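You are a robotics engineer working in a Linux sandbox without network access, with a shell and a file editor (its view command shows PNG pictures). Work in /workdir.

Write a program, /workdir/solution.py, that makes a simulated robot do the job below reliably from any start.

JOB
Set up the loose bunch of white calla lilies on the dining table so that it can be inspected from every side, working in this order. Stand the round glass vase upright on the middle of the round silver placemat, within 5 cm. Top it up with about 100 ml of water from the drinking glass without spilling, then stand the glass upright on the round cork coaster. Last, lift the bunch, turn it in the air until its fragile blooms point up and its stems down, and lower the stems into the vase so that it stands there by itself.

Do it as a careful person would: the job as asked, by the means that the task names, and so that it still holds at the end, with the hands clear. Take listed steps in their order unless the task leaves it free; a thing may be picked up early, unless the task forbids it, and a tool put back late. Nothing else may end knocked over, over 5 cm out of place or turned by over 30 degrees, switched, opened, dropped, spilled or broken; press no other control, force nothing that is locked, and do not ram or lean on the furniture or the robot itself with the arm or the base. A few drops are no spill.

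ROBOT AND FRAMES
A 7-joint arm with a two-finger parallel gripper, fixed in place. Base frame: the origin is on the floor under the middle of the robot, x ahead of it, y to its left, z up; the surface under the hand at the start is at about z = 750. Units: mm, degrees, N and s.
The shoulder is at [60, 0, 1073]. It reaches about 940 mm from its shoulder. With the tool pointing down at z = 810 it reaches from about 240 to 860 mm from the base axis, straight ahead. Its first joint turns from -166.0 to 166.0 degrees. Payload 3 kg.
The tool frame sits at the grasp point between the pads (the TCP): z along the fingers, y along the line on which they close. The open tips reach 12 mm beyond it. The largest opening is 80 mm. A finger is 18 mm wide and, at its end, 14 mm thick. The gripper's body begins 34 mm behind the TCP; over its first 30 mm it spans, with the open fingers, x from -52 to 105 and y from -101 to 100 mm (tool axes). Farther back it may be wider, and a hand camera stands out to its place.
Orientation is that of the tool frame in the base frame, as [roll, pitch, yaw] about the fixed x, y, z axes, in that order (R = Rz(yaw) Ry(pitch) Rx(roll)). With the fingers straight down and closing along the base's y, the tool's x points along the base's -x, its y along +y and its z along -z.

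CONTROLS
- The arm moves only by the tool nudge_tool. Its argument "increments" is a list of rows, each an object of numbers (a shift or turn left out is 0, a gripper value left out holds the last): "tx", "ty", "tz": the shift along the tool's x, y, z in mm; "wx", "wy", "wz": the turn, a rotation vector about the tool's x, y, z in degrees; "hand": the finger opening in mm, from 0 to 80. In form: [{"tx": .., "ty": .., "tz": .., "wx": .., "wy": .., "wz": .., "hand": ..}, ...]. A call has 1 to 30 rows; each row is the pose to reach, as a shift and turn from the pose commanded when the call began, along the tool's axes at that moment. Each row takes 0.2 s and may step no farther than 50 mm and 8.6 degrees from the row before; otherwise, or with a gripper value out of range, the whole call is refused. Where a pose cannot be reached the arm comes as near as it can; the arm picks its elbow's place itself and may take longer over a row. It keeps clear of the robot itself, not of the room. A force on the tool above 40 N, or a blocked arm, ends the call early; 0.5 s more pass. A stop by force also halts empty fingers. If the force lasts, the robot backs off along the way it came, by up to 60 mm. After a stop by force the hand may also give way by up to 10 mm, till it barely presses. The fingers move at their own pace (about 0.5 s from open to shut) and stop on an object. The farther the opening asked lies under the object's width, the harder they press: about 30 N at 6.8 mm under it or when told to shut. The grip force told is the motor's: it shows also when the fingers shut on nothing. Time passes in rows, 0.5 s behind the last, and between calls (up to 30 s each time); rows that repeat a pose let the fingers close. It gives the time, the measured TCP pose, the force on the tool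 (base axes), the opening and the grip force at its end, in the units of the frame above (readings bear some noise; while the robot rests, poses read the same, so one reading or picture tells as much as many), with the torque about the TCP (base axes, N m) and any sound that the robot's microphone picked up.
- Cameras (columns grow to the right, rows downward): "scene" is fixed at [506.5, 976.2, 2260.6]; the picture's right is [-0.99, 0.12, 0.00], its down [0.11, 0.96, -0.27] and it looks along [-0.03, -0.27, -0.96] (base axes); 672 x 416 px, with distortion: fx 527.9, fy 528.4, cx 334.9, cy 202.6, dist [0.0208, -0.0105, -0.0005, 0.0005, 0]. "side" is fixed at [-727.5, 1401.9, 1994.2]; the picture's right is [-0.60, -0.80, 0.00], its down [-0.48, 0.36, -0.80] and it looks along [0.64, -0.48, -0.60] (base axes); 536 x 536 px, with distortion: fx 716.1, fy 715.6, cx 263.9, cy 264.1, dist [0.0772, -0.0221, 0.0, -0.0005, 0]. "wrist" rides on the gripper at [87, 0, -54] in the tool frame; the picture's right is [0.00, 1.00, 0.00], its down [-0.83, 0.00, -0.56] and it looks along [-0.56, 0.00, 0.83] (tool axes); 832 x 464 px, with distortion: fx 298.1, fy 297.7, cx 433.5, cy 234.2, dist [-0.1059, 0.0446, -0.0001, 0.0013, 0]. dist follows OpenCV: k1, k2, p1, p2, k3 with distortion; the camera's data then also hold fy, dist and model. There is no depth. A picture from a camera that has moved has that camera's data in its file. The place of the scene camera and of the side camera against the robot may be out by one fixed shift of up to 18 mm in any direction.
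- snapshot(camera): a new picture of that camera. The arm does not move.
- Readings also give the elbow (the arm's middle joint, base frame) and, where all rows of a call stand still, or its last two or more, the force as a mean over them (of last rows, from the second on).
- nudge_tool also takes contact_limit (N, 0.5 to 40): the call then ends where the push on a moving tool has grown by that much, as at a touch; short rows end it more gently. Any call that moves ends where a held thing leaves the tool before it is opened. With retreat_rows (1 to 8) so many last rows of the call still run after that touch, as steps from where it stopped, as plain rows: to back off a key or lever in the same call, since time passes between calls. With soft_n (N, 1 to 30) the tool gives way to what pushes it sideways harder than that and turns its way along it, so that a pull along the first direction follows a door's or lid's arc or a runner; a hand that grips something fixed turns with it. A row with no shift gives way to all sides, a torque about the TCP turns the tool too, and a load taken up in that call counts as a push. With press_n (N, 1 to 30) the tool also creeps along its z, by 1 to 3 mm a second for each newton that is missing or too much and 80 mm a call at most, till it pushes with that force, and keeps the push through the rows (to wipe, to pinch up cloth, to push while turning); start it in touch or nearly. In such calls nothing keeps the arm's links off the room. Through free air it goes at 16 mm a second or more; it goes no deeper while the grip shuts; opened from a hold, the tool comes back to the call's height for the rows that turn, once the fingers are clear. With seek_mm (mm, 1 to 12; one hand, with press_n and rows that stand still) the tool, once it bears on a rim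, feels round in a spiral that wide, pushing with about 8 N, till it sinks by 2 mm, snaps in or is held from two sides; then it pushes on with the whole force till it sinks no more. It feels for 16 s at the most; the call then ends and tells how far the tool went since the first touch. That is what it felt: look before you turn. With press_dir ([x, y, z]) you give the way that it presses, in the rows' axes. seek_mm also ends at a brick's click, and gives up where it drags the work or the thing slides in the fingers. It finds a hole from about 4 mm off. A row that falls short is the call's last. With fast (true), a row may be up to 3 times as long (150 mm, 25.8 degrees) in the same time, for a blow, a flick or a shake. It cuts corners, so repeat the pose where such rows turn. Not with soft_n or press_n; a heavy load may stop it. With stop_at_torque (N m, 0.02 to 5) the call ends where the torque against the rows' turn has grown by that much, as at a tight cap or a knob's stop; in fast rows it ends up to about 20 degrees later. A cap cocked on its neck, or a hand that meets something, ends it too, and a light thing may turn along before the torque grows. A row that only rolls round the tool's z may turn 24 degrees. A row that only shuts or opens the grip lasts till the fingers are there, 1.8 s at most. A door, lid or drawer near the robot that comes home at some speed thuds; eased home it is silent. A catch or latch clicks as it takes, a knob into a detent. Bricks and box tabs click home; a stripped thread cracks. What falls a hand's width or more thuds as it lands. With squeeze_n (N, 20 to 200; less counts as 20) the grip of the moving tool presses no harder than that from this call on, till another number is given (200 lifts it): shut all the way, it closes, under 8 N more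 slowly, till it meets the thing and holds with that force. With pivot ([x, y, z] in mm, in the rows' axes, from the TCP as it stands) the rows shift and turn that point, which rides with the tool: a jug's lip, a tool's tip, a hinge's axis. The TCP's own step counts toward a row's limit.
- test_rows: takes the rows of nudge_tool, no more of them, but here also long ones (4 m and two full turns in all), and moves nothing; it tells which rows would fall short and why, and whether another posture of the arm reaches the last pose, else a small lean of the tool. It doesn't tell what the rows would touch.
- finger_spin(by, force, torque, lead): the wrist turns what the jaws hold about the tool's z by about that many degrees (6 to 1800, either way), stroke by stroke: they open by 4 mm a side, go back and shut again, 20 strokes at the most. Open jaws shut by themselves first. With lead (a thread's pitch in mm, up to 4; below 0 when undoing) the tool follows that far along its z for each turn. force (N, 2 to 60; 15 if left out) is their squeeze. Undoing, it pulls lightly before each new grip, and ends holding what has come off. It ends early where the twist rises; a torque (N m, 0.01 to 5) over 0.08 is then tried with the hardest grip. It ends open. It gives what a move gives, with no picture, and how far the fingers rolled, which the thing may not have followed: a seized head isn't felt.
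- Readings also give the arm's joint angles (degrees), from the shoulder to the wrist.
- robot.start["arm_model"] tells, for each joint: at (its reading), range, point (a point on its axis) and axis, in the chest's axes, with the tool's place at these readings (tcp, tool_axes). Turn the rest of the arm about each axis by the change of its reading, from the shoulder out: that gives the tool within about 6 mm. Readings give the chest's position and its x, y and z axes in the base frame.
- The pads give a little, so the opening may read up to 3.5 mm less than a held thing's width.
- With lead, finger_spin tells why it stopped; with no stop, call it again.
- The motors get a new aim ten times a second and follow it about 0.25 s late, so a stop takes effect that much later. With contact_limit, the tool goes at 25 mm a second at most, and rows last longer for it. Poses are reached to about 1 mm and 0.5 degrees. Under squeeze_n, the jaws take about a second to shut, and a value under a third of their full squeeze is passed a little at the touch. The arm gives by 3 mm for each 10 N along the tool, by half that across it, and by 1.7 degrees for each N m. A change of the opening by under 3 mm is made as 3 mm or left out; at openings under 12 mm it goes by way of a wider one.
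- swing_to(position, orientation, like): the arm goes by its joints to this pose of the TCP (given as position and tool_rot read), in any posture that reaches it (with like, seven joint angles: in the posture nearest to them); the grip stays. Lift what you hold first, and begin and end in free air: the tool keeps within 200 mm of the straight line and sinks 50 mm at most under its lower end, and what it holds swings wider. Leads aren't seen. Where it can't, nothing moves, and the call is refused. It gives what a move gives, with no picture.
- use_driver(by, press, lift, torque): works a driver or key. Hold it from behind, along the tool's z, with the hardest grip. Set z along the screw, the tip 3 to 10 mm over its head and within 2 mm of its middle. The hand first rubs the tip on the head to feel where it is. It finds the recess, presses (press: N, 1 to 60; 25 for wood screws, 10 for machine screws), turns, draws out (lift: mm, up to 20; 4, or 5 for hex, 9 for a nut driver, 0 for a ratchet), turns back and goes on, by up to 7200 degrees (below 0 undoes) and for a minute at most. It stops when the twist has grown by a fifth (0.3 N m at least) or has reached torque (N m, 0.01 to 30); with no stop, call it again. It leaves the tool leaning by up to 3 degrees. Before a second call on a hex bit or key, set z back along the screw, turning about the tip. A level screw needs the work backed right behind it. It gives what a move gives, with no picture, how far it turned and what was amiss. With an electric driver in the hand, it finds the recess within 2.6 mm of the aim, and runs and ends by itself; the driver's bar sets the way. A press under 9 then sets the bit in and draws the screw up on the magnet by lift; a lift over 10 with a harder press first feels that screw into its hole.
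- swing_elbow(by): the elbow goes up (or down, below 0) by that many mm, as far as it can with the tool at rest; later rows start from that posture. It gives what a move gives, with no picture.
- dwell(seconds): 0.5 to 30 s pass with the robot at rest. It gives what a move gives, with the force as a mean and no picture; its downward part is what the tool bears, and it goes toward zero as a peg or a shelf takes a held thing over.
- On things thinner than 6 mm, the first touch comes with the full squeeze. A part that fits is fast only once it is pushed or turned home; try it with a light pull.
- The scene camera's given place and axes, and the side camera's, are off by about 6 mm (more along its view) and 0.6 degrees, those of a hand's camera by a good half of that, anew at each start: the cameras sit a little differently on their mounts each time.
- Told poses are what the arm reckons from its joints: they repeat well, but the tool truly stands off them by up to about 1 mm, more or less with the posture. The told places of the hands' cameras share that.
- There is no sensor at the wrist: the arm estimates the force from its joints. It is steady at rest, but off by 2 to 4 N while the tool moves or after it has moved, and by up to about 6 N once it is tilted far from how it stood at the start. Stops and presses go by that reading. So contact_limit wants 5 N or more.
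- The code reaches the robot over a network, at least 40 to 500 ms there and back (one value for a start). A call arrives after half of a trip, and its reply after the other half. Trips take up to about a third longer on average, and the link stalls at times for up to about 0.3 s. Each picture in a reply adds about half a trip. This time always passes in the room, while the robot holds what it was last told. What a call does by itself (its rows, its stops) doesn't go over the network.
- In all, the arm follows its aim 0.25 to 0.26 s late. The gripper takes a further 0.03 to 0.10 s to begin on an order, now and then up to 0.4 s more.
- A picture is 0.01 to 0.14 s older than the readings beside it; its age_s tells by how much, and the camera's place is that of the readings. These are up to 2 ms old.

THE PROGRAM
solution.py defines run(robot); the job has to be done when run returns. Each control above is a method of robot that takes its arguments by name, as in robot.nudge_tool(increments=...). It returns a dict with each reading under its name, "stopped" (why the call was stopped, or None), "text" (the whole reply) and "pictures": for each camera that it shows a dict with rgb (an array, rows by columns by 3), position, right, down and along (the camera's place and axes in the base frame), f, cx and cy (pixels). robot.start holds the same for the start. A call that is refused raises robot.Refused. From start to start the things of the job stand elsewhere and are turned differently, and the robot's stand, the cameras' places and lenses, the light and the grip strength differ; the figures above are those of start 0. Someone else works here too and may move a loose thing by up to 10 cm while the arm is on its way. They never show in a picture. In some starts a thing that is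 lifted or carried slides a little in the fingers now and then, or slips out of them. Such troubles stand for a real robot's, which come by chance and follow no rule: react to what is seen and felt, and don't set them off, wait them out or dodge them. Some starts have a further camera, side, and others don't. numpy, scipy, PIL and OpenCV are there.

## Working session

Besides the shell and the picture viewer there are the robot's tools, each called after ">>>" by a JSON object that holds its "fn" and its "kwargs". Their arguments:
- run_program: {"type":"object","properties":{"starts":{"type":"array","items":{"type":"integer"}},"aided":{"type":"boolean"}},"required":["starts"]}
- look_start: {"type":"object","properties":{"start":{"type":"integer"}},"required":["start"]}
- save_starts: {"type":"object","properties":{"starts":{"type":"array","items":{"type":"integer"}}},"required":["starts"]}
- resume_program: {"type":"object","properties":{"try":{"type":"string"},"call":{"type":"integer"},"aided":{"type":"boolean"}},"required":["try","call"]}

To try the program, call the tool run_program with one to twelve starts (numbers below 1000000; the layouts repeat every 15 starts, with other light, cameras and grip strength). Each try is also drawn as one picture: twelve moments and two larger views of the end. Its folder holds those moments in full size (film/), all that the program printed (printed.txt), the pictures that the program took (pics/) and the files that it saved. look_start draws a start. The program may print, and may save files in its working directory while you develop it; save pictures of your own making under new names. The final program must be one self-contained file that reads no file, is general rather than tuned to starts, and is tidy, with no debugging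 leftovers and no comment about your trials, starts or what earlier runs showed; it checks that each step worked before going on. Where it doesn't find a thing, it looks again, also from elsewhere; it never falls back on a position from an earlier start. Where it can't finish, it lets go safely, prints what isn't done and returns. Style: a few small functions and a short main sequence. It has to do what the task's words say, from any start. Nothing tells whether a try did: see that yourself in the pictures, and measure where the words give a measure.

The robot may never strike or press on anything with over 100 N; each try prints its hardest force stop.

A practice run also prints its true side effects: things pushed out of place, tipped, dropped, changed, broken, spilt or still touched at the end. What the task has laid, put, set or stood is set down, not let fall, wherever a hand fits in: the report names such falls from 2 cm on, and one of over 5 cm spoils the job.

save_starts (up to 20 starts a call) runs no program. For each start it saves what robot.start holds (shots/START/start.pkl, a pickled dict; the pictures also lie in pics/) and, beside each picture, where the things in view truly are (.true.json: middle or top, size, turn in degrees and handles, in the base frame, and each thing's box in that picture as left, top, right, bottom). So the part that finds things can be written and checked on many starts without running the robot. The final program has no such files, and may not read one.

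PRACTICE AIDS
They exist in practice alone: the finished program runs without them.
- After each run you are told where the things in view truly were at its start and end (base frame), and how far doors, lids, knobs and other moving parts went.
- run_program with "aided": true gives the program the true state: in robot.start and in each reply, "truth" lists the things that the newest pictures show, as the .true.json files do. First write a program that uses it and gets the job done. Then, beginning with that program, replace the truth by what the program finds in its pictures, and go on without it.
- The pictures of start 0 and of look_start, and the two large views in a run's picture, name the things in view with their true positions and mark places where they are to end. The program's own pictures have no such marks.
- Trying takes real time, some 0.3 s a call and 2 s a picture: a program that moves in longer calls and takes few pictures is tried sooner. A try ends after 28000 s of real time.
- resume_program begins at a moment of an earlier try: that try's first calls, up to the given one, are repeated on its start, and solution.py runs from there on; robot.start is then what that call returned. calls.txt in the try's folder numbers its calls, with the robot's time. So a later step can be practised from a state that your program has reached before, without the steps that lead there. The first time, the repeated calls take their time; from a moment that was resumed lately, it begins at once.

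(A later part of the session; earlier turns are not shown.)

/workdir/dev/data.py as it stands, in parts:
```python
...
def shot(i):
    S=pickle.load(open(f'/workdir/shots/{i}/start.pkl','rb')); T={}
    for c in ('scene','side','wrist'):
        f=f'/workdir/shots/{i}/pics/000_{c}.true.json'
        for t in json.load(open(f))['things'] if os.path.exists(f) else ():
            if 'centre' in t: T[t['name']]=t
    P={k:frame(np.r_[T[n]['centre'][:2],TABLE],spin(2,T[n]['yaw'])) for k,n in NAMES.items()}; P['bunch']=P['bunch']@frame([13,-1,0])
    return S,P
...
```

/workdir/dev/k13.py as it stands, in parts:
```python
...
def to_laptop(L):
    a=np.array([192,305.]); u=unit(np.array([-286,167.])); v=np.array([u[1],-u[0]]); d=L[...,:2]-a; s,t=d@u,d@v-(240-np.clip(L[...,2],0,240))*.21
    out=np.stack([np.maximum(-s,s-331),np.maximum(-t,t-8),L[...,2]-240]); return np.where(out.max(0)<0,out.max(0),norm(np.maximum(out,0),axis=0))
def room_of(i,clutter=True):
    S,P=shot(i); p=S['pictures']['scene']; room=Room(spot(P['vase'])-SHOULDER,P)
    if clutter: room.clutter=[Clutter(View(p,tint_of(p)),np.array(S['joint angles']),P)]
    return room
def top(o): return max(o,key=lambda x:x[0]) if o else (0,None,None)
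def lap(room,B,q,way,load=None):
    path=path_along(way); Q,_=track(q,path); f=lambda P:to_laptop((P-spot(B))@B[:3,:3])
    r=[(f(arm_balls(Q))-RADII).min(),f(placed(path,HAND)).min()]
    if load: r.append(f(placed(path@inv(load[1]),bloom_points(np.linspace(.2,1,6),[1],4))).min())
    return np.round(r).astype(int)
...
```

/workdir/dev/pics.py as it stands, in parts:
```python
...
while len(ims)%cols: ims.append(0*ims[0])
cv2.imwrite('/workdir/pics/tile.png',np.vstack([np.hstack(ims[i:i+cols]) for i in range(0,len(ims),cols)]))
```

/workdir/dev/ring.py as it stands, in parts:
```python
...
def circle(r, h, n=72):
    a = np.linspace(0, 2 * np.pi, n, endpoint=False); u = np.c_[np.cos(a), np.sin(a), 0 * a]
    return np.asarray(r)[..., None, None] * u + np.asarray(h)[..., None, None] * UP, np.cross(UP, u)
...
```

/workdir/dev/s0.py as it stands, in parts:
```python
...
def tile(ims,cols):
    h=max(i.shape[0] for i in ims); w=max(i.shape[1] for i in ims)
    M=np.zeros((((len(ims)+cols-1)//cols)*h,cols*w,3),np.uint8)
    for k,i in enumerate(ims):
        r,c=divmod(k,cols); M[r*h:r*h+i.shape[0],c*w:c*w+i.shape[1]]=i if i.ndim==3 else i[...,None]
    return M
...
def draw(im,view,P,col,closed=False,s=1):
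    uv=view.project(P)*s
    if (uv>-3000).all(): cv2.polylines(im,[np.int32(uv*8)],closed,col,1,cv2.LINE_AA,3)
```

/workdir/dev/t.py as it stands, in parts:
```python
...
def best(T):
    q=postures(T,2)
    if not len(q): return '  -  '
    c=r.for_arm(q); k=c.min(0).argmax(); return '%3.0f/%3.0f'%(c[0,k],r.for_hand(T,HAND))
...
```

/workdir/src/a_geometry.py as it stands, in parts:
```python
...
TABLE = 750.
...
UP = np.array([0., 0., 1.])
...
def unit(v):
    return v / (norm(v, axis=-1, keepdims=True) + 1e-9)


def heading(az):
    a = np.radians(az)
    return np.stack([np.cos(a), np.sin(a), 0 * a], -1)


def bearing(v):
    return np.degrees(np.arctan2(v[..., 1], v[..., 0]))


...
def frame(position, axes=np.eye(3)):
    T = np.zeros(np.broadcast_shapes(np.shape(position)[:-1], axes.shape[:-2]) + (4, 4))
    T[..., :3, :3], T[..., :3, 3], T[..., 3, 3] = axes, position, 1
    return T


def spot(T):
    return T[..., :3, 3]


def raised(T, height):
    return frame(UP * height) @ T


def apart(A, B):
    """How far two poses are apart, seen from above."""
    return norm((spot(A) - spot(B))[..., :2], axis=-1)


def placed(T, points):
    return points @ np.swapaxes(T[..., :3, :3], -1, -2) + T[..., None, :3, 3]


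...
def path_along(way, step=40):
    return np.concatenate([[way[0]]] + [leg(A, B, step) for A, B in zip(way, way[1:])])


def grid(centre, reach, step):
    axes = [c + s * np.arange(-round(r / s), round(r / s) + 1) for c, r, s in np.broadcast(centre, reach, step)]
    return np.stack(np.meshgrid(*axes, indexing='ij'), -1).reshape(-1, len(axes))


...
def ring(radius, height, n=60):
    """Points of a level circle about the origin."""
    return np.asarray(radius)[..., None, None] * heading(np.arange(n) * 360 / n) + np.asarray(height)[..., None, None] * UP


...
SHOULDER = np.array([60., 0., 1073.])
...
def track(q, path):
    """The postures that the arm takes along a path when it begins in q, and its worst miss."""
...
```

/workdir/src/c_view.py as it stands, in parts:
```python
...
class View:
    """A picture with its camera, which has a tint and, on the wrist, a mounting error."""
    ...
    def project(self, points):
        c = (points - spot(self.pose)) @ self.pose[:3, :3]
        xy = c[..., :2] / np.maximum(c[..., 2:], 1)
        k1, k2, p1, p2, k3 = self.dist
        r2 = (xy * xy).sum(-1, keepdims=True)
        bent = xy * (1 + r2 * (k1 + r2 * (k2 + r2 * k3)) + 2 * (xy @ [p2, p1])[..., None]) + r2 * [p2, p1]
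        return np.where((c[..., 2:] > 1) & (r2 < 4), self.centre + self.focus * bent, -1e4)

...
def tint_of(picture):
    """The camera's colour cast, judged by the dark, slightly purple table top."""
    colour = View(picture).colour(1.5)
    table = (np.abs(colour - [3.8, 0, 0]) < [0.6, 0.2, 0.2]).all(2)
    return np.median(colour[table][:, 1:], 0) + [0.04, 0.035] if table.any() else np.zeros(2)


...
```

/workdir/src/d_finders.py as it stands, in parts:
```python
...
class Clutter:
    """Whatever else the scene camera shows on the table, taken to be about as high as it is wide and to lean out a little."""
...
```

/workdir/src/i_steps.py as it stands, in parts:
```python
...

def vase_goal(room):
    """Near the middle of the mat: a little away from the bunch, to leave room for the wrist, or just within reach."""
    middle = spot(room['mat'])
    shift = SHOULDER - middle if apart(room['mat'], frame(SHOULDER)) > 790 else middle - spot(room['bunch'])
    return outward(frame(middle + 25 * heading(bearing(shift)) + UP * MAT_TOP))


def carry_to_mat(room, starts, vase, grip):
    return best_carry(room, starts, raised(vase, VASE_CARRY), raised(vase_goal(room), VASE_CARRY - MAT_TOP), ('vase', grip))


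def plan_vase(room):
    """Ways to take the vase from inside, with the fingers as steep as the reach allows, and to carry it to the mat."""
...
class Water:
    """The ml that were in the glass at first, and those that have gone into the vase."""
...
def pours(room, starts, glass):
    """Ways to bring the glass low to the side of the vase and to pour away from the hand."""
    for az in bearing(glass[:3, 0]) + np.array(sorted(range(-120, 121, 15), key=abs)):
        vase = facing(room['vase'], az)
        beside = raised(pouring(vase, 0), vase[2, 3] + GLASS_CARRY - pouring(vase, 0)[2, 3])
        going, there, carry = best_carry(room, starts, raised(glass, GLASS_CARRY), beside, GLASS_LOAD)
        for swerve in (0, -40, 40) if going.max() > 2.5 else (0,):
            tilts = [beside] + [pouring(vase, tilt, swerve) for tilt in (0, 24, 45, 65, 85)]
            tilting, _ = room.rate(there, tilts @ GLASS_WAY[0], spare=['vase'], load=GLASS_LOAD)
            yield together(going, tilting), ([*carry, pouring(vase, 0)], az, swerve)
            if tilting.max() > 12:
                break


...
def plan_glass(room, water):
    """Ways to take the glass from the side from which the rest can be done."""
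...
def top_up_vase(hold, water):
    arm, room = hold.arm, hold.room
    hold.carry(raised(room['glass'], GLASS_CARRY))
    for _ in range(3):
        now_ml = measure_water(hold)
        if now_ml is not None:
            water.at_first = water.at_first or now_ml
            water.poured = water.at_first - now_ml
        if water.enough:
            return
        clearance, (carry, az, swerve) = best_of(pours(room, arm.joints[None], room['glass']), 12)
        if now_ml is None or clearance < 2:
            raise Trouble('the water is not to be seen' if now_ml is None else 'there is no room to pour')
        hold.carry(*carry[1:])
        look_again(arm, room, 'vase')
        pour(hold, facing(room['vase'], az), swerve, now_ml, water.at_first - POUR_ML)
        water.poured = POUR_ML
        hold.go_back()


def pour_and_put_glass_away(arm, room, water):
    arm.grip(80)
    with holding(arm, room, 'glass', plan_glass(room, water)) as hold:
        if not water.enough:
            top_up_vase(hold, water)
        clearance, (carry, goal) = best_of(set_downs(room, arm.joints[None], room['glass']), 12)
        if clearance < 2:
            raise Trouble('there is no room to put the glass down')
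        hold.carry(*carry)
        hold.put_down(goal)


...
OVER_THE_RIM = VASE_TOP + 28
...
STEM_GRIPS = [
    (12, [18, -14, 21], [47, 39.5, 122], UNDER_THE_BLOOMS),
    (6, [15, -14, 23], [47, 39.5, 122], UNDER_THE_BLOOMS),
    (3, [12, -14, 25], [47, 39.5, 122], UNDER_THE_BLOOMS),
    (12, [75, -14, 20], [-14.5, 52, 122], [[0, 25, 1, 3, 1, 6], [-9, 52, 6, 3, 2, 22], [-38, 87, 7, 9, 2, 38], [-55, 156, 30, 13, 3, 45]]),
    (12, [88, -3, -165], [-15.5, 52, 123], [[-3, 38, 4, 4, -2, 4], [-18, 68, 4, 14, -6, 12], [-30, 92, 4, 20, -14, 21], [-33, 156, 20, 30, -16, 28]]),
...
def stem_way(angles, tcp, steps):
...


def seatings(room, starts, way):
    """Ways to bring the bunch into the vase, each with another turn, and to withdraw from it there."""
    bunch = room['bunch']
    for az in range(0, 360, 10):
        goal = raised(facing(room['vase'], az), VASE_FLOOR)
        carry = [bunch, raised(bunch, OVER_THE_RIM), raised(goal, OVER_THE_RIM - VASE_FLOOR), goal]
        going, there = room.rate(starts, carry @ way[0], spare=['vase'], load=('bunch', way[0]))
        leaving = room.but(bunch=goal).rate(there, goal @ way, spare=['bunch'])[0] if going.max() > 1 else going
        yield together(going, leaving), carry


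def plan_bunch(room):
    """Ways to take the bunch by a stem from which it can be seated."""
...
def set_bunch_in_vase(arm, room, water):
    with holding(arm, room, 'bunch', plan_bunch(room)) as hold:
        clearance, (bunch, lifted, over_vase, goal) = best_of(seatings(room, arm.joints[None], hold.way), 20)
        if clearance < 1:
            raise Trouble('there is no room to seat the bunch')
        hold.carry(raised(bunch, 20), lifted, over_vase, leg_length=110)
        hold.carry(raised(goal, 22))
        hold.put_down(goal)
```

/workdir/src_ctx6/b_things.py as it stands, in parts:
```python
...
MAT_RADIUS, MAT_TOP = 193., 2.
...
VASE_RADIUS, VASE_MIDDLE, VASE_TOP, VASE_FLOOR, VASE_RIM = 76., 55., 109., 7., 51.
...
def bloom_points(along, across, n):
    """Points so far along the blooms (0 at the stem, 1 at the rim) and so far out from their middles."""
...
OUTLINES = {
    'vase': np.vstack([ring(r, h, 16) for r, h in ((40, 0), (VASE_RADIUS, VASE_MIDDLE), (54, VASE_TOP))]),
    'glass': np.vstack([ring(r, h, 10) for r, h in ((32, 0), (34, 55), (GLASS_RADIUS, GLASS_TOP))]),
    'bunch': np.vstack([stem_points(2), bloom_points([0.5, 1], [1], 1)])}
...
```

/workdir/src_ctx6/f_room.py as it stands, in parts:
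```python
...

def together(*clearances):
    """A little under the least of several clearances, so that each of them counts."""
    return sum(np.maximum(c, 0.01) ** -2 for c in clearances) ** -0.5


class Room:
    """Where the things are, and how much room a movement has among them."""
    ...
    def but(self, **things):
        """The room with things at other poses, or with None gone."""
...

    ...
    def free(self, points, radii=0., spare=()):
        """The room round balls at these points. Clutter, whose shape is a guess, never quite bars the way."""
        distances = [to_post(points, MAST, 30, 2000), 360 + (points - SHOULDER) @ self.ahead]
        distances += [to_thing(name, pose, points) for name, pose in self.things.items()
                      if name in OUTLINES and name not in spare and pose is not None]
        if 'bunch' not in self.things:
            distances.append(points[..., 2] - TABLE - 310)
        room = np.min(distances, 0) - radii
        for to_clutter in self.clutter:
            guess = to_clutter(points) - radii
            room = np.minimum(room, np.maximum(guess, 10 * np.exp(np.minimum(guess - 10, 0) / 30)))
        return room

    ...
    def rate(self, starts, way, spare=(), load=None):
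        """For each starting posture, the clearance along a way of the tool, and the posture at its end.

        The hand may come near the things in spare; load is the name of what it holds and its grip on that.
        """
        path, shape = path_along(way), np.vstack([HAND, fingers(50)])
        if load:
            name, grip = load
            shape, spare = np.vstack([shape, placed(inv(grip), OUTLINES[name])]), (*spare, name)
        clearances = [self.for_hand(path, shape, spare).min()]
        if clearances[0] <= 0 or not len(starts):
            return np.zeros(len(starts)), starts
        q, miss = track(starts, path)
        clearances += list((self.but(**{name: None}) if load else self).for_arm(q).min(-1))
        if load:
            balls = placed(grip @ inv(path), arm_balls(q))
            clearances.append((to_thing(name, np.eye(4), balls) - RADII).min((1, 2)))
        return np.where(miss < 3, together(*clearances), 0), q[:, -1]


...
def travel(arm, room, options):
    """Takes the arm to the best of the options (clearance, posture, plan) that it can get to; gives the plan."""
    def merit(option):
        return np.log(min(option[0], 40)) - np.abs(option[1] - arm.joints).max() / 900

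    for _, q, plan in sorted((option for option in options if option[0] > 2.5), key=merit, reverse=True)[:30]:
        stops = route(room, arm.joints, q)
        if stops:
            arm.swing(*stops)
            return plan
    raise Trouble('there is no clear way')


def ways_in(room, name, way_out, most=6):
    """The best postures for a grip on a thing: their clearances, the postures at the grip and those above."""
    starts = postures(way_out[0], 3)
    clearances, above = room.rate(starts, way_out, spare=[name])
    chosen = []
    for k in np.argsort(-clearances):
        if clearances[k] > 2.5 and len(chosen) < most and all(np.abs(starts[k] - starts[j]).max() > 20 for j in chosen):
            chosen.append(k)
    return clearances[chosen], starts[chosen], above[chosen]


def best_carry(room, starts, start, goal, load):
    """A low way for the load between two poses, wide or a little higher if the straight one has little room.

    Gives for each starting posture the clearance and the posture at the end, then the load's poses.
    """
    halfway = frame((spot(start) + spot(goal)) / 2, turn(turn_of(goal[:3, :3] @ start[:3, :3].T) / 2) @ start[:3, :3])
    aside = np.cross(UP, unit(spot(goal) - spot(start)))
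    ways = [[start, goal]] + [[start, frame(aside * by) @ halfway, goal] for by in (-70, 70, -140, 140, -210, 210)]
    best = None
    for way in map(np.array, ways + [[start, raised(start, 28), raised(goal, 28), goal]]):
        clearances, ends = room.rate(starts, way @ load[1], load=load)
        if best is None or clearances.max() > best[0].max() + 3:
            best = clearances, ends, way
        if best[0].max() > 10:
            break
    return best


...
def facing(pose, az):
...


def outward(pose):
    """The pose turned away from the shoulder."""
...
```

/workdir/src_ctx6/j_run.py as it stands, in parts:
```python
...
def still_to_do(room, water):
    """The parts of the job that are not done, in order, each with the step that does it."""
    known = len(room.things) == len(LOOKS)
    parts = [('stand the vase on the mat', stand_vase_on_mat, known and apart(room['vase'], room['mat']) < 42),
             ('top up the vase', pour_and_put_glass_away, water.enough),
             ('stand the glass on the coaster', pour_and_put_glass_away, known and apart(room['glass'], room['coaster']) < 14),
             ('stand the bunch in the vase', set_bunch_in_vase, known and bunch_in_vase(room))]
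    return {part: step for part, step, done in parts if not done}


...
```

View /workdir/runs/035_start18/film.png

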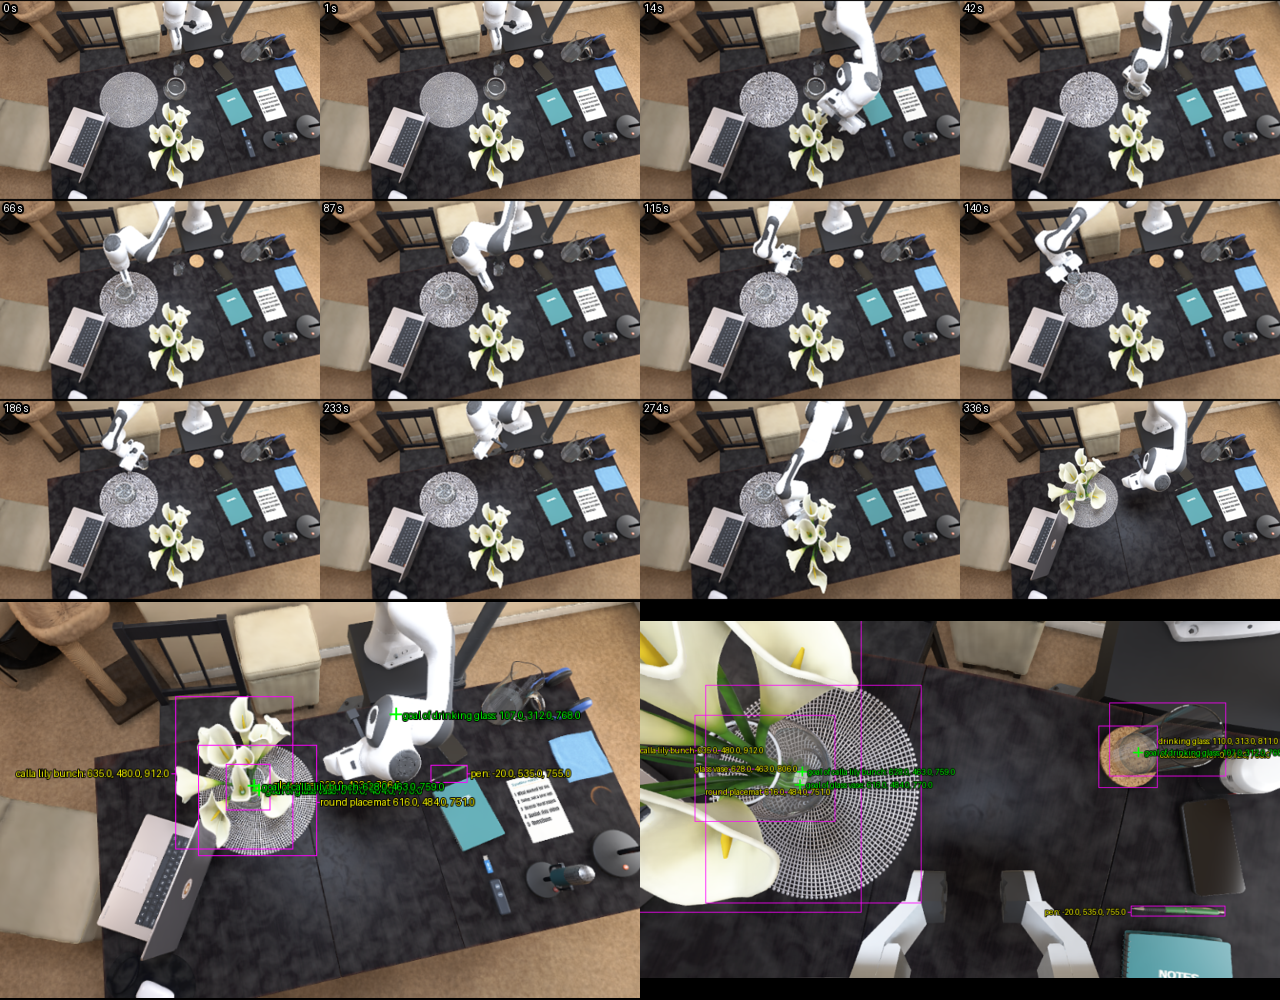

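```bash
cd /workdir; cat dev/k13.py; echo; cat dev/k14.py
```

```text
exec(open('/workdir/dev/data.py').read())
def to_laptop(L):
    a=np.array([192,305.]); u=unit(np.array([-286,167.])); v=np.array([u[1],-u[0]]); d=L[...,:2]-a; s,t=d@u,d@v-(240-np.clip(L[...,2],0,240))*.21
    out=np.stack([np.maximum(-s,s-331),np.maximum(-t,t-8),L[...,2]-240]); return np.where(out.max(0)<0,out.max(0),norm(np.maximum(out,0),axis=0))
def room_of(i,clutter=True):
    S,P=shot(i); p=S['pictures']['scene']; room=Room(spot(P['vase'])-SHOULDER,P)
    if clutter: room.clutter=[Clutter(View(p,tint_of(p)),np.array(S['joint angles']),P)]
    return room
def top(o): return max(o,key=lambda x:x[0]) if o else (0,None,None)
def lap(room,B,q,way,load=None):
    path=path_along(way); Q,_=track(q,path); f=lambda P:to_laptop((P-spot(B))@B[:3,:3])
    r=[(f(arm_balls(Q))-RADII).min(),f(placed(path,HAND)).min()]
    if load: r.append(f(placed(path@inv(load[1]),bloom_points(np.linspace(.2,1,6),[1],4))).min())
    return np.round(r).astype(int)
if __name__=='__main__':
  for i in map(int,sys.argv[1].split(',')):
    room=room_of(i); B=room['bunch']; t=time.time(); print('%2d'%i,end=' ')
    c,q,(vase,way)=top(plan_vase(room)); goal=vase_goal(room); q0=track(q,path_along(vase@way[::-1]))[0][-1]; carry=carry_to_mat(room,q0[None],vase,way[0])[2]
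    print('vase %.1f'%c,lap(room,B,q0,[*(carry@way[0]),*(goal@way)]),end=' | '); room.things['vase']=goal
    c,q,plan=top(plan_glass(room,Water()))
    if plan:
        glass,way=plan; q0=track(q,path_along(glass@way[::-1]))[0][-1]; cp,(carry,az,sw)=best_of(pours(room,q0[None],glass),12); cs,(c2,g2)=best_of(set_downs(room,q0[None],glass),12)
        print('glass %.1f az %d pour %d/%d %.1f down %d %.1f'%(c,bearing(glass[:3,0]),az,sw,cp[0],bearing(g2[:3,0]),cs[0]),lap(room,B,q0,[*carry,*[pouring(facing(goal,az),t,sw) for t in (24,50,80)]]@way[0]),end=' | ')
    else: print('NO GLASS',end=' | ')
    room.things['glass']=raised(room['coaster'],6)
    c,q,plan=top(plan_bunch(room))
    if plan:
        way=plan[1]; q0=track(q,path_along(B@way[::-1]))[0][-1]; cs,carry=best_of(seatings(room,q0[None],way),20)
        print('bunch %.1f grip %d seat %d %.1f'%(c,bearing(-way[0][:3,2]),bearing(carry[-1][:3,0])-bearing(B[:3,0]),cs[0]),lap(room,B,q0,[*(carry@way[0]),*(carry[-1]@way)]),lap(room,B,q0,carry@way[0],('bunch',way[0]))[2],end=' ')
    print('%.0fs'%(time.time()-t),flush=True)

exec(open('/workdir/dev/k13.py').read().split("\nif __name__")[0])
for cl in (True,False):
    room=room_of(12,cl); room.things['vase']=vase_goal(room); print('clutter',cl)
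    for glass in facing(room['glass'],np.arange(-60,90,15)):
        coming,at,above=ways_in(room,'glass',glass@GLASS_WAY)
        if len(coming): print(int(round(bearing(glass[:3,0]))),coming.round(1),best_of(pours(room,at,glass),12)[0].round(1),best_of(set_downs(room,at,glass),12)[0].round(1))
for i in (3,0,4):
    room=room_of(i); room.things['vase']=vase_goal(room); room.things['glass']=raised(room['coaster'],6); B=room['bunch']
    c,q,plan=top(plan_bunch(room)); way=plan[1]; q0=track(q,path_along(B@way[::-1]))[0][-1]; print('layout',i)
    for (c,carry),(c0,_) in zip(seatings(room,q0[None],way),seatings(Room(room.ahead,room.things),q0[None],way)):
        if c0[0]>1: print(int(round(bearing(carry[-1][:3,0])+90+180)%360-180),'%.1f/%.1f'%(c[0],c0[0]),'guess %.0f'%room.clutter[0](placed(carry[-1],OUTLINES['bunch'])).min(),'true',lap(room,B,q0,carry@way[0],('bunch',way[0]))[2],end=' | ')
    print()
```

```bash
cd /workdir; export OMP_NUM_THREADS=1 OPENBLAS_NUM_THREADS=1; cat > dev/m6.py <<'E'
exec(open('/workdir/dev/k13.py').read().split("\nif __name__")[0])
ims=[]
for i in map(int,sys.argv[1].split(',')):
    S,P=shot(i); p=S['pictures']['scene']; v=View(p,tint_of(p)); C=Clutter(v,np.array(S['joint angles']),P); B=P['bunch']
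    im=cv2.resize(v.rgb,None,fx=2,fy=2,interpolation=cv2.INTER_CUBIC)[...,::-1].copy()
    cells=grid([*SHOULDER[:2],TABLE],[1100,1100,0],5).reshape(441,441,3); edge=np.abs(C.map[...,0]+5)<3
    for u in v.project(cells[edge])*2: cv2.circle(im,tuple(np.int32(u).tolist()),1,(0,0,255),-1)
    a=np.array([192,305.]); u=unit(np.array([-286,167.])); w=np.array([u[1],-u[0]])
    lid=np.array([[*(a+s*u+(240-z)*.21*w),z] for s,z in ((0,0),(0,240),(331,240),(331,0))]); draw(im,v,placed(B,lid),(0,255,0),True,2)
    c=np.int32(v.project(placed(B,np.array([[170,400,0.]])))[0]*2); x0=max(c[0]-230,0); y0=int(np.clip(c[1]-230,0,832-400)); im=im[y0:y0+400,x0:x0+420].copy(); cv2.putText(im,'%d cam %s'%(i,((spot(v.pose)-spot(B))@B[:3,:3]).round()),(5,20),0,.55,(0,255,255),2); ims.append(im)
cv2.imwrite('/workdir/pics/tile.png',tile(ims,3))
E
python3 dev/m6.py 3,18,4,5,12,14
```

```text
(no output)
```

View /workdir/pics/tile.png

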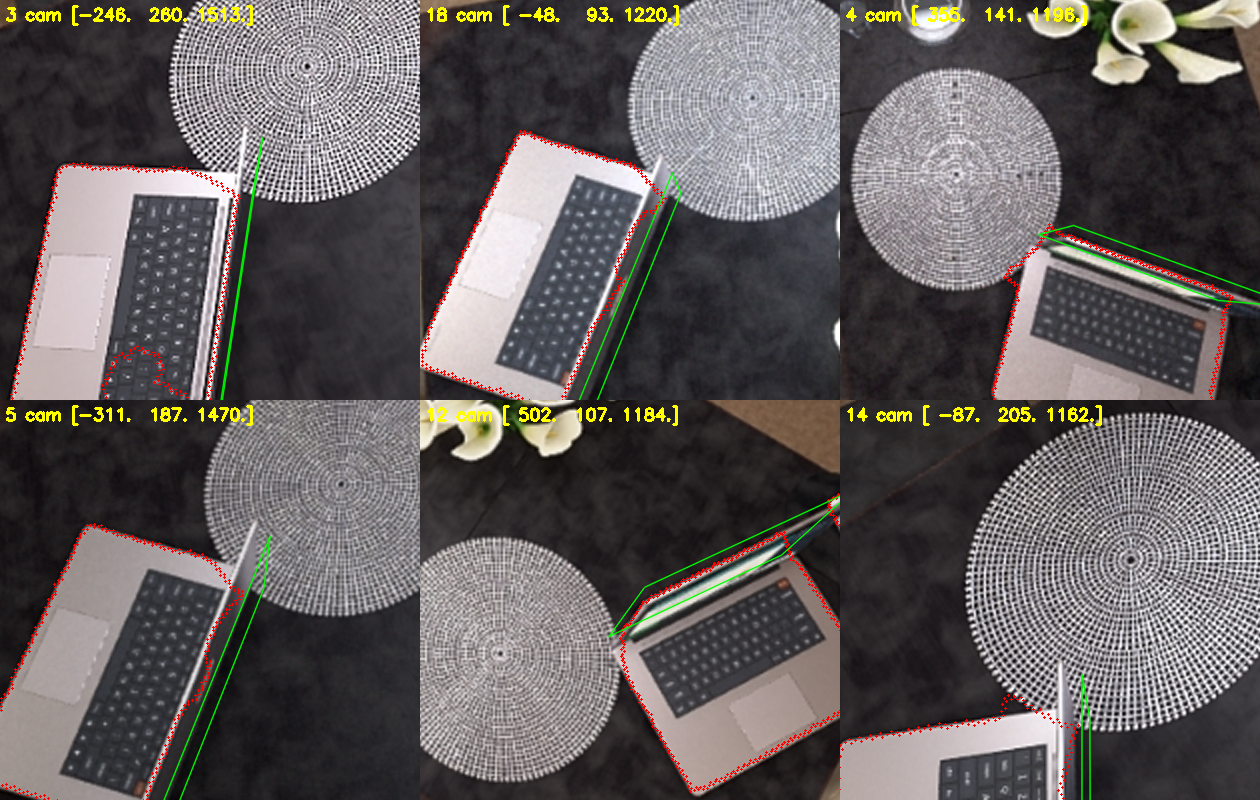

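```bash
cd /workdir; export OMP_NUM_THREADS=1 OPENBLAS_NUM_THREADS=1; cat > dev/m7.py <<'E'
exec(open('/workdir/dev/k13.py').read().split("\nif __name__")[0])
from scipy.optimize import least_squares
V={}
for i in (3,18,4,5,12,14):
    S,P=shot(i); p=S['pictures']['scene']; v=View(p,tint_of(p)); C=Clutter(v,np.array(S['joint angles']),P); B=P['bunch']
    c=np.int32(v.project(placed(B,np.array([[170,400,0.]])))[0]*2); V[i]=v,B,np.array([max(c[0]-230,0),int(np.clip(c[1]-230,0,832-400))])
def tri(obs,x0):
    r=least_squares(lambda x:np.concatenate([V[i][0].project(placed(V[i][1],x[None]))[0]-((np.array(uv)+V[i][2])/2-.25) for i,uv in obs.items()]),x0); print(r.x.round(),r.fun.round(1)); return r.x
tri({3:(245,127),18:(240,157),5:(254,120),14:(221,262),4:(203,240),12:(197,250)},[190,310,240.])
tri({3:(60,165),18:(102,131),5:(88,124)},[300,600,10.])
tri({18:(243,196),5:(240,197),4:(208,230),12:(226,202)},[200,380,10.])
print(((spot(P['mat'])-spot(B))@B[:3,:3]).round())
E
python3 dev/m7.py
```

```text
[246. 330. 150.] [-2.7  1.1  2.7 -2.9  0.7  3.3 -2.9 -0.1 -5.1  0.4  0.9 -6.4]
[360. 571.  10.] [ 0.1 -1.6  0.4  0.6 -0.8  1. ]
[187. 352.  96.] [ 1.3  3.8  6.4 -4.3  8.9  5.9 -3.   7.1]
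[345. 218.   0.]
```

```bash
cd /workdir; export OMP_NUM_THREADS=1 OPENBLAS_NUM_THREADS=1; sed -i '/^tri(/d' dev/m7.py; cat >> dev/m7.py <<'E'
tri({3:(245,127),18:(240,157),5:(254,120),14:(221,262),4:(228,232),12:(226,202)},[190,310,240.])
tri({3:(245,127),18:(240,157),5:(254,120),14:(221,262),12:(226,202)},[190,310,240.])
tri({3:(236,175),14:(218,312),4:(198,243),12:(200,248)},[200,380,10.])
tri({12:(418,92),3:(205,400)},[200,380,10.])
E
python3 dev/m7.py
```

```text
[345. 218.   0.]
[210. 315. 252.] [ 1.2 -0.9  0.1  1.   1.9  0.2 -0.9  0.4 -1.4  2.2  0.7 -0.4]
[211. 316. 248.] [ 0.8 -0.9 -0.   0.8  1.6  0.3 -1.4  0.4  0.3  0.6]
[231. 363.  42.] [-0.6 -0.7  2.2 -0.1 -0.6  2.9  0.2 -0.5]
[-53. 453. 273.] [ 2.8  3.2  3.5 -0.3]
```

```bash
cd /workdir; export OMP_NUM_THREADS=1 OPENBLAS_NUM_THREADS=1; sed -i 's/a=np.array(\[192,305.\])/a=np.array([210,316.])/; s/(240-np.clip(L\[...,2\],0,240))/(252-np.clip(L[...,2],0,252))/; s/L\[...,2\]-240\]/L[...,2]-252]/' dev/k13.py; cat > dev/m8.py <<'E'
exec(open('/workdir/dev/k13.py').read().split("\nif __name__")[0])
for i in map(int,sys.argv[1].split(',')):
    room=room_of(i); room.things['vase']=vase_goal(room); room.things['glass']=raised(room['coaster'],6); B=room['bunch']
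    c,q,plan=top(plan_bunch(room)); way=plan[1]; q0=track(q,path_along(B@way[::-1]))[0][-1]; print('layout',i,'vase at',((spot(room['vase'])-spot(B))@B[:3,:3]).round(),'grip',int(bearing(-way[0][:3,2])))
    for (c,carry),(c0,_) in zip(seatings(room,q0[None],way),seatings(Room(room.ahead,room.things),q0[None],way)):
        if c0[0]>1: print('  %4d'%int(round(bearing(carry[-1][:3,0])-bearing(B[:3,0])+180)%360-180),'%.2f/%.2f'%(c[0],c0[0]),'guess %3.0f'%room.clutter[0](placed(carry[-1],OUTLINES['bunch'])).min(),'dense %3.0f'%room.clutter[0](placed(carry[-1],bloom_points(np.linspace(.2,1,6),[1],4))).min(),'true',lap(room,B,q0,carry@way[0],('bunch',way[0]))[2])
E
python3 dev/m8.py 18,4,12
```

```text
layout 18 vase at [366. 231.   2.] grip 17
   -40 1.17/6.18 guess -54 dense -54 true 34
   -30 3.10/6.40 guess -15 dense -18 true 5
   -20 3.79/6.39 guess -13 dense -13 true 2
   -10 3.21/6.33 guess -20 dense -20 true 16
     0 3.54/6.27 guess -15 dense -19 true 12
    10 3.88/6.23 guess -11 dense -11 true 20
layout 4 vase at [366. 231.   2.] grip 15
   -30 1.03/5.57 guess -58 dense -58 true 5
   -20 2.41/6.54 guess -30 dense -30 true 2
   -10 2.14/6.58 guess -35 dense -35 true 16
     0 2.70/6.59 guess -27 dense -28 true 12
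    10 2.94/6.57 guess -23 dense -23 true 20
    20 3.51/6.52 guess -16 dense -19 true 4
    30 4.36/6.39 guess  -0 dense  -2 true 21
layout 12 vase at [324. 204.   2.] grip 88
    90 2.73/2.92 guess   5 dense   5 true 9
```

```bash
cd /workdir; export OMP_NUM_THREADS=1 OPENBLAS_NUM_THREADS=1; cat > dev/m9.py <<'E'
exec(open('/workdir/dev/k13.py').read().split("\nif __name__")[0])
for i in map(int,sys.argv[1].split(',')):
  for az in map(int,sys.argv[2].split(',')):
    room=room_of(i,False); B=room['bunch']; goal=outward(frame(spot(room['mat'])+35*heading(az+bearing(B[:3,0]))+UP*2)); vase_goal=lambda room:goal
    cv=top(plan_vase(room))[0]; room.things['vase']=goal; cg=top(plan_glass(room,Water()))[0] if i%15==12 else 0
    room.things['glass']=raised(room['coaster'],6); c,q,plan=top(plan_bunch(room)); print(i,'az',az,'reach %.0f'%apart(goal,frame(SHOULDER)),'vase %.1f glass %.1f bunch %.1f'%(cv,cg,c),end=' ')
    if plan:
        way=plan[1]; q0=track(q,path_along(B@way[::-1]))[0][-1]; print('grip',int(bearing(-way[0][:3,2])),end=': ')
        for c0,carry in seatings(room,q0[None],way):
            if c0[0]>2: print('%d:%.1f/%d'%(int(round(bearing(carry[-1][:3,0])-bearing(B[:3,0])+180)%360-180),c0[0],lap(room,B,q0,carry@way[0],('bunch',way[0]))[2]),end=' ')
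    print(flush=True)
E
(python3 dev/m9.py 12 -180,-150,-120,-90,-60 > /tmp/a.txt & python3 dev/m9.py 3,4,5,14,1 20,0,-20 > /tmp/b.txt; wait); cat /tmp/a.txt /tmp/b.txt
```

```text
12 az -180 reach 817 vase 7.5 glass 12.9 bunch 7.0 grip 75: 
12 az -150 reach 811 vase 8.1 glass 13.1 bunch 7.5 grip 88: 90:4.0/8 
12 az -120 reach 815 vase 8.3 glass 11.3 bunch 0.0 grip 88: 
12 az -90 reach 827 vase 4.7 glass 11.9 bunch 1.1 grip 75: 
12 az -60 reach 845 vase 4.0 glass 0.0 bunch 8.4 grip 75: 70:4.7/67 
3 az 20 reach 725 vase 22.5 glass 0.0 bunch 10.1 grip 17: -40:6.4/42 -30:6.5/10 -20:6.5/-2 -10:6.4/21 0:6.4/23 10:6.3/29 
3 az 0 reach 715 vase 22.5 glass 0.0 bunch 9.4 grip 17: -40:6.2/36 -30:6.4/2 -20:6.3/7 -10:6.3/33 0:6.2/31 10:6.1/28 
3 az -20 reach 707 vase 22.5 glass 0.0 bunch 7.6 grip 15: -40:4.6/26 -30:6.2/-1 -20:6.2/16 -10:6.2/38 0:6.2/38 10:6.2/28 20:6.1/29 
4 az 20 reach 650 vase 26.3 glass 0.0 bunch 10.1 grip 17: -20:6.4/-2 -10:6.5/21 0:6.5/23 10:6.5/29 20:6.5/13 30:6.4/25 
4 az 0 reach 640 vase 26.2 glass 0.0 bunch 9.4 grip 17: -20:6.2/7 -10:6.4/33 0:6.4/31 10:6.4/28 20:6.3/21 30:6.2/37 
4 az -20 reach 633 vase 26.0 glass 0.0 bunch 7.6 grip 15: -10:6.2/38 0:6.2/38 10:6.2/28 20:6.2/29 30:6.2/47 40:6.1/57 
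5 az 20 reach 618 vase 23.5 glass 0.0 bunch 10.1 grip 17: -30:6.0/10 -20:6.5/-2 -10:6.5/21 0:6.5/23 10:6.5/29 20:6.4/13 30:6.1/25 
5 az 0 reach 607 vase 23.5 glass 0.0 bunch 9.4 grip 17: -30:4.5/2 -20:6.3/7 -10:6.4/33 0:6.4/31 10:6.3/28 20:6.3/21 30:6.0/37 
5 az -20 reach 599 vase 23.4 glass 0.0 bunch 7.6 grip 15: -20:6.2/16 -10:6.2/38 0:6.2/38 10:6.2/28 20:6.2/29 30:6.1/47 40:5.9/57 
14 az 20 reach 615 vase 15.6 glass 0.0 bunch 10.0 grip 17: -10:6.5/21 0:6.5/23 10:6.5/29 20:6.5/13 30:6.4/25 40:6.3/46 
14 az 0 reach 605 vase 15.6 glass 0.0 bunch 9.3 grip 17: -10:6.3/33 0:6.4/31 10:6.4/28 20:6.4/21 30:6.3/37 40:6.1/55 
14 az -20 reach 599 vase 15.6 glass 0.0 bunch 7.4 grip 15: -10:6.2/38 0:6.2/38 10:6.2/28 20:6.2/29 30:6.2/47 40:6.0/57 50:5.7/56 
1 az 20 reach 721 vase 21.4 glass 0.0 bunch 10.0 grip 17: -30:6.4/10 -20:6.5/-2 -10:6.5/21 0:6.4/23 10:6.4/29 20:6.3/13 
1 az 0 reach 711 vase 21.3 glass 0.0 bunch 9.3 grip 17: -30:6.3/2 -20:6.3/7 -10:6.3/33 0:6.3/31 10:6.2/28 20:6.1/21 
1 az -20 reach 704 vase 21.3 glass 0.0 bunch 7.6 grip 15: -30:6.1/-1 -20:6.2/16 -10:6.2/38 0:6.2/38 10:6.2/28 20:6.1/29 
```

```bash
cd /workdir; export OMP_NUM_THREADS=1 OPENBLAS_NUM_THREADS=1; cat > dev/m10.py <<'E'
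exec(open('/workdir/dev/k13.py').read().split("\nif __name__")[0])
room=room_of(12,False); B=room['bunch']; print('shoulder',((SHOULDER-spot(B))@B[:3,:3]).round()) if sys.argv[1]=='0' else 0
for r,az in [(35,-180),(35,-150),(35,-120),(35,-105),(35,-90),(35,-75),(18,-150),(18,-90),(0,0),(18,-45)][int(sys.argv[1])::2]:
    room=room_of(12,False); goal=outward(frame(spot(room['mat'])+r*heading(az+bearing(B[:3,0]))+UP*2)); vase_goal=lambda room:goal
    cv=top(plan_vase(room))[0]; room.things['vase']=goal; cg=top(plan_glass(room,Water()))[0]
    room.things['glass']=raised(room['coaster'],6); print(r,az,'reach %.0f'%apart(goal,frame(SHOULDER)),'vase %.1f glass %.1f'%(cv,cg),end=' ')
    for n,(at,*grip) in enumerate(STEM_GRIPS):
        way=stem_way(*grip); coming,at_grip,above=ways_in(room,'bunch',B@way)
        if not len(coming): continue
        print('| g%d %.1f:'%(n,coming.max()),end=' ')
        for yaw in range(30,150,5):
            g=raised(facing(goal,bearing(B[:3,0])+yaw),VASE_FLOOR); carry=[B,raised(B,OVER_THE_RIM),raised(g,OVER_THE_RIM-VASE_FLOOR),g]
            going,there=room.rate(at_grip,carry@way[0],spare=['vase'],load=('bunch',way[0]))
            if going.max()<1: continue
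            c=together(going,room.but(bunch=g).rate(there,g@way,spare=['bunch'])[0]); k=c.argmax()
            if c[k]>2: print('%d:%.1f/%d,%d,%d'%(yaw,c[k],*lap(room,B,at_grip[k],[*(carry@way[0]),*(g@way)])[:2],lap(room,B,at_grip[k],carry@way[0],('bunch',way[0]))[2]),end=' ')
    print(flush=True)
E
(python3 dev/m10.py 0 > /tmp/a.txt & python3 dev/m10.py 1 > /tmp/b.txt; wait); cat /tmp/a.txt /tmp/b.txt
```

```text
shoulder [-361. -248.  323.]
35 -180 reach 817 vase 7.5 glass 12.9 | g3 12.2: 70:3.8/-1,-4,19 | g4 32.8: 90:3.9/67,19,-3 
35 -120 reach 815 vase 8.3 glass 11.3 | g3 12.2: 65:4.8/-8,-4,44 | g4 32.9: 85:3.6/67,30,21 
35 -90 reach 827 vase 4.7 glass 11.9 | g3 12.3: 65:4.1/-12,-2,62 | g4 33.1: 85:2.6/66,26,34 
18 -150 reach 828 vase 3.1 glass 10.3 | g3 12.2: | g4 33.0: 90:3.2/67,21,7 
0 0 reach 846 vase 0.0 glass 0.0 | g3 12.3: 70:3.5/-17,-3,39 | g4 33.1: 
35 -150 reach 811 vase 8.1 glass 13.1 | g3 12.2: 65:4.6/-12,-2,34 70:2.1/9,-3,22 | g4 32.8: 85:3.2/66,20,4 90:4.0/69,30,8 
35 -105 reach 820 vase 5.6 glass 11.7 | g3 12.2: 65:4.6/-9,-4,53 | g4 33.0: 85:3.3/67,29,28 
35 -75 reach 836 vase 5.0 glass 0.0 | g3 12.3: 65:2.2/-18,0,68 70:3.7/4,-2,59 | g4 33.1: 
18 -90 reach 836 vase 2.1 glass 0.0 | g3 12.3: 70:3.4/-3,-3,51 | g4 33.1: 
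18 -45 reach 850 vase 0.0 glass 0.0 | g3 12.3: 70:4.1/-13,-3,57 75:4.1/7,-2,52 80:2.2/21,-3,41 | g4 33.1: 
```

```bash
cd /workdir; export OMP_NUM_THREADS=1 OPENBLAS_NUM_THREADS=1; python3 - <<'E'
p='src/i_steps.py'; s=open(p).read()
a=s.index("def vase_goal"); b=s.index("def carry_to_mat")
s=s[:a]+'''def vase_goal(room):
    """Near the middle of the mat: a little away from the clutter, and from the bunch or else from the limit of the reach."""
    places = frame(spot(room['mat']) + ring(33, MAT_TOP))
    merit = -2 * apart(places, frame(SHOULDER)) if apart(room['mat'], frame(SHOULDER)) > 790 else apart(places, room['bunch'])
    merit += np.mean([to_clutter(spot(places) + 150 * UP) for to_clutter in room.clutter], 0)
    return outward(places[merit.argmax()])


'''+s[b:]
s=s.replace("""    for az in range(0, 360, 10):
        goal = raised(facing(room['vase'], az), VASE_FLOOR)""","""    for az in bearing(bunch[:3, 0]) + np.arange(-180, 180, 5):
        goal = raised(facing(room['vase'], az), VASE_FLOOR)""")
open(p,'w').write(s)
p='src/j_run.py'; s=open(p).read()
s=s.replace("apart(room['vase'], room['mat']) < 42","apart(room['vase'], room['mat']) < 45")
open(p,'w').write(s)
E
cat > dev/m11.py <<'E'
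exec(open('/workdir/dev/k13.py').read().split("\nif __name__")[0])
DENSE=bloom_points(np.linspace(.2,1,6),[1],4); Y=range(-40,45,10); print('     true',' '*8,*['%4d'%y for y in Y])
for i in list(range(30))+[42,57,72,87,102]:
    room=room_of(i); B=room['bunch']; g=vase_goal(room); d=(spot(g)-spot(room['mat']))@B[:3,:3]
    if i%15==12: print(i,int(bearing(d))); continue
    G=[raised(facing(g,bearing(B[:3,0])+y),7) for y in Y]
    if i==0: print(' '*18,*['%4.0f'%min(to_laptop((placed(raised(T,h),DENSE)-spot(B))@B[:3,:3]).min() for h in (0,30,60,90)) for T in G])
    print('%3d az %4d guess'%(i,bearing(d)),*['%4.0f'%room.clutter[0](placed(T,OUTLINES['bunch'])).min() for T in G])
E
python3 dev/m11.py
```

```text
     true           -40  -30  -20  -10    0   10   20   30   40
                     29   -4   10   36   33   25   24   42   55
  0 az  -12 guess  -22    2   12    7   12   18   36   40   44
  1 az  -12 guess  -25    0   12    5   11   16   34   35   41
  2 az  -12 guess  -25  -15    8    5    7   12   23   33   40
  3 az  -12 guess  -28   -4    8    5    7   14   31   34   38
  4 az  -35 guess  -28  -28   -2    1    3    1   11   29   37
  5 az  -12 guess  -25    2    9    5   11   16   33   37   41
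  6 az  -36 guess  -20   10    3    9    9   16   30   36   44
  7 az  -12 guess  -28  -20  -17    1    7   11   12   28   38
  8 az  -12 guess  -25  -10    8    5    7   12   27   34   40
  9 az  -12 guess  -30   -3    8    5    5   11   31   33   36
 10 az  -35 guess  -22  -22    3    8    7    9   18   34   44
 11 az  -12 guess  -28   -3    8    5    7   14   31   34   38
12 -120
 13 az  -12 guess  -28  -14    8    1    7    9   22   33   37
 14 az  -35 guess  -28    1   -2    3    5    8   25   31   38
 15 az  -12 guess  -28  -19    8    5    5   12   20   33   37
 16 az  -36 guess  -12  -12   17   38   38   38   38   50   58
 17 az  -12 guess  -25    2   13    9   11   16   36   37   41
 18 az  -12 guess  -28   -3    8    3    7   14   31   34   38
 19 az  -12 guess  -22    2    9    5   11   18   33   37   44
 20 az  -12 guess  -24    1    9    3    9   18   31   36   42
 21 az  -12 guess  -22    6   15    9   14   20   38   40   45
 22 az  -12 guess  -22    2   14    9   12   18   36   40   44
 23 az    0 guess  -33  -28    5    5   -2    7   16   27   33
 24 az  -12 guess  -25    2    9    3   11   16   31   36   41
 25 az  -12 guess  -25   -3   10    5    9   14   31   35   40
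 26 az    0 guess  -33  -22   -1    1   -4    9   21   23   33
27 -120
 28 az  -12 guess  -24   -5    9    3   11   16   31   36   43
 29 az  -12 guess  -30   -3    5   -2    3   11   27   31   35
42 -120
57 -120
72 -120
87 -120
102 -120
```

```bash
cd /workdir; export OMP_NUM_THREADS=1 OPENBLAS_NUM_THREADS=1; python3 - <<'E'
def sub(p,*pairs):
    s=open(p).read()
    for a,b in pairs:
        assert a in s,(p,a); s=s.replace(a,b)
    open(p,'w').write(s)
sub('src/f_room.py',
("""    return sum(np.maximum(c, 0.01) ** -2 for c in clearances) ** -0.5""","""    return sum(np.maximum(c, 0.) ** -2 for c in clearances) ** -0.5"""),
("def together(","LEAST_ROOM = 2.5\n\n\ndef together("),
("10 * np.exp(np.minimum(guess - 10, 0) / 30)))","LEAST_ROOM + 7.5 * np.exp(np.minimum(guess - 10, 0) / 25)))"),
("if clearances[0] <= 0 or","if clearances[0] < LEAST_ROOM or"),
("        return np.where(miss < 3, together(*clearances), 0), q[:, -1]","        return together(*(c * (c >= LEAST_ROOM) for c in clearances)) * (miss < 3), q[:, -1]"),
("the clearance along a way of the tool, and the posture at its end.","the clearance along a way of the tool (zero if barred), and the posture at its end."),
("if option[0] > 2.5)","if option[0] > 0)"),
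("if clearances[k] > 2.5 and","if clearances[k] > 0 and"),
("clearances.max() > best[0].max() + 3:","clearances.max() > 1.25 * best[0].max():"),
)
sub('src/i_steps.py',
("if going.max() > 2.5 else","if going.any() else"),
("if now_ml is None or clearance < 2:","if now_ml is None or clearance == 0:"),
("        if clearance < 2:","        if clearance == 0:"),
("        if clearance < 1:","        if clearance == 0:"),
("if going.max() > 1 else going","if going.any() else going"),
("""    for az in bearing(bunch[:3, 0]) + np.arange(-180, 180, 5):
        goal = raised(facing(room['vase'], az), VASE_FLOOR)""","""    for yaw in range(-180, 180, 5):
        goal = raised(facing(room['vase'], bearing(bunch[:3, 0]) + yaw), VASE_FLOOR)"""),
("        yield together(going, leaving), carry","        yield together(going, leaving) * (1 - abs(yaw) / 400), carry"),
('''each with another turn, and to withdraw from it there."""''','''the better the less it is turned, and to withdraw from it there."""'''),
)
E
(python3 dev/k13.py 12,27,42,57,72,87,102,0,1,2 > /tmp/a.txt & python3 dev/k13.py 3,4,5,6,7,8,9,10,11,13,14,18 > /tmp/b.txt; wait); cat /tmp/a.txt /tmp/b.txt
```

```text
12 vase 8.1 [94 66] | glass 1.3 az 29 pour 90/0 3.7 down 75 1.6 [133 140] | bunch 5.1 grip 75 seat 85 2.6 [42  9] 20 16s
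27 vase 8.1 [94 66] | glass 9.5 az 14 pour 90/0 13.0 down 14 18.0 [133 140] | bunch 5.1 grip 88 seat 85 2.6 [67 28] 20 10s
42 vase 8.1 [94 66] | glass 1.3 az 29 pour 90/0 3.8 down 75 1.6 [133 140] | bunch 3.8 grip 88 seat 85 2.0 [67 28] 20 17s
57 vase 8.1 [94 66] | glass 1.3 az 29 pour 90/0 4.2 down 75 1.7 [133 140] | bunch 4.6 grip 75 seat 85 2.4 [42  9] 20 17s
72 vase 8.2 [94 66] | glass 1.3 az 29 pour 90/0 3.4 down 75 1.7 [133 140] | bunch 5.1 grip 88 seat 85 2.6 [67 28] 20 17s
87 vase 8.1 [94 66] | glass 1.3 az 14 pour 90/0 3.7 down 75 1.7 [133 140] | bunch 4.4 grip 75 seat 85 2.3 [42  9] 20 17s
102 vase 8.1 [94 66] | glass 1.3 az 29 pour 90/0 3.8 down 75 1.6 [133 140] | bunch 5.1 grip 88 seat 85 2.6 [67 28] 20 17s
 0 vase 31.5 [149 143] | glass 14.2 az -165 pour -255/0 20.8 down -165 24.6 [210 165] | bunch 7.5 grip 15 seat 20 5.7 [127  56] 24 7s
 1 vase 20.4 [149 109] | glass 13.0 az 150 pour 120/0 20.1 down 150 22.3 [197 149] | bunch 7.2 grip 17 seat 20 5.4 [120  52] 24 6s
 2 vase 30.6 [149 144] | glass 14.2 az -75 pour 0/0 20.8 down -75 25.7 [203 165] | bunch 7.1 grip 17 seat 25 5.5 [114  46] 32 5s
 3 vase 21.7 [149 108] | glass 13.1 az 135 pour 120/0 19.5 down 150 21.8 [197 149] | bunch 7.5 grip 15 seat 20 5.7 [127  56] 24 7s
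 4 vase 25.4 [152 127] | glass 12.0 az 150 pour 135/0 15.9 down 150 23.9 [181 117] | bunch 6.4 grip 44 seat 5 6.4 [48 36] 30 9s
 5 vase 22.7 [149 109] | glass 11.5 az 29 pour 29/0 19.0 down 75 16.8 [183 149] | bunch 7.1 grip 17 seat -340 5.5 [116  52] 24 6s
 6 vase 31.3 [152 147] | glass 13.4 az 150 pour 120/0 18.5 down 150 25.1 [196 144] | bunch 5.0 grip 12 seat 15 5.7 [141  69] 25 7s
 7 vase 31.3 [149 144] | glass 13.1 az 180 pour 135/0 19.1 down 180 22.4 [182 121] | bunch 7.5 grip 15 seat 30 5.6 [113  45] 42 7s
 8 vase 31.1 [149 143] | glass 12.8 az 165 pour 135/0 17.7 down 165 24.3 [182 121] | bunch 7.0 grip 17 seat 20 5.4 [120  52] 24 4s
 9 vase 19.8 [149 113] | glass 12.3 az 119 pour 119/0 19.9 down 135 18.4 [197 149] | bunch 7.1 grip 17 seat 20 5.4 [120  52] 24 7s
10 vase 27.3 [152 146] | glass 11.7 az 59 pour 44/0 17.3 down 59 18.9 [170 117] | bunch 6.7 grip 44 seat -355 7.3 [48 36] 30 8s
11 vase 31.0 [149 143] | glass 9.7 az -59 pour -14/0 16.0 down -105 13.9 [189 138] | bunch 7.5 grip 15 seat 20 5.7 [127  56] 24 6s
13 vase 24.3 [149 115] | glass 11.4 az 180 pour 135/0 16.5 down 180 23.5 [182 121] | bunch 7.0 grip 17 seat 25 5.3 [114  46] 32 6s
14 vase 15.4 [152 133] | glass 9.6 az 150 pour 135/0 13.9 down 150 15.7 [181 117] | bunch 6.6 grip 44 seat 0 6.5 [50 40] 41 9s
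18 vase 21.7 [149 108] | glass 13.1 az 135 pour 120/0 19.4 down 150 21.7 [197 149] | bunch 7.5 grip 15 seat 20 5.7 [127  56] 24 8s
```

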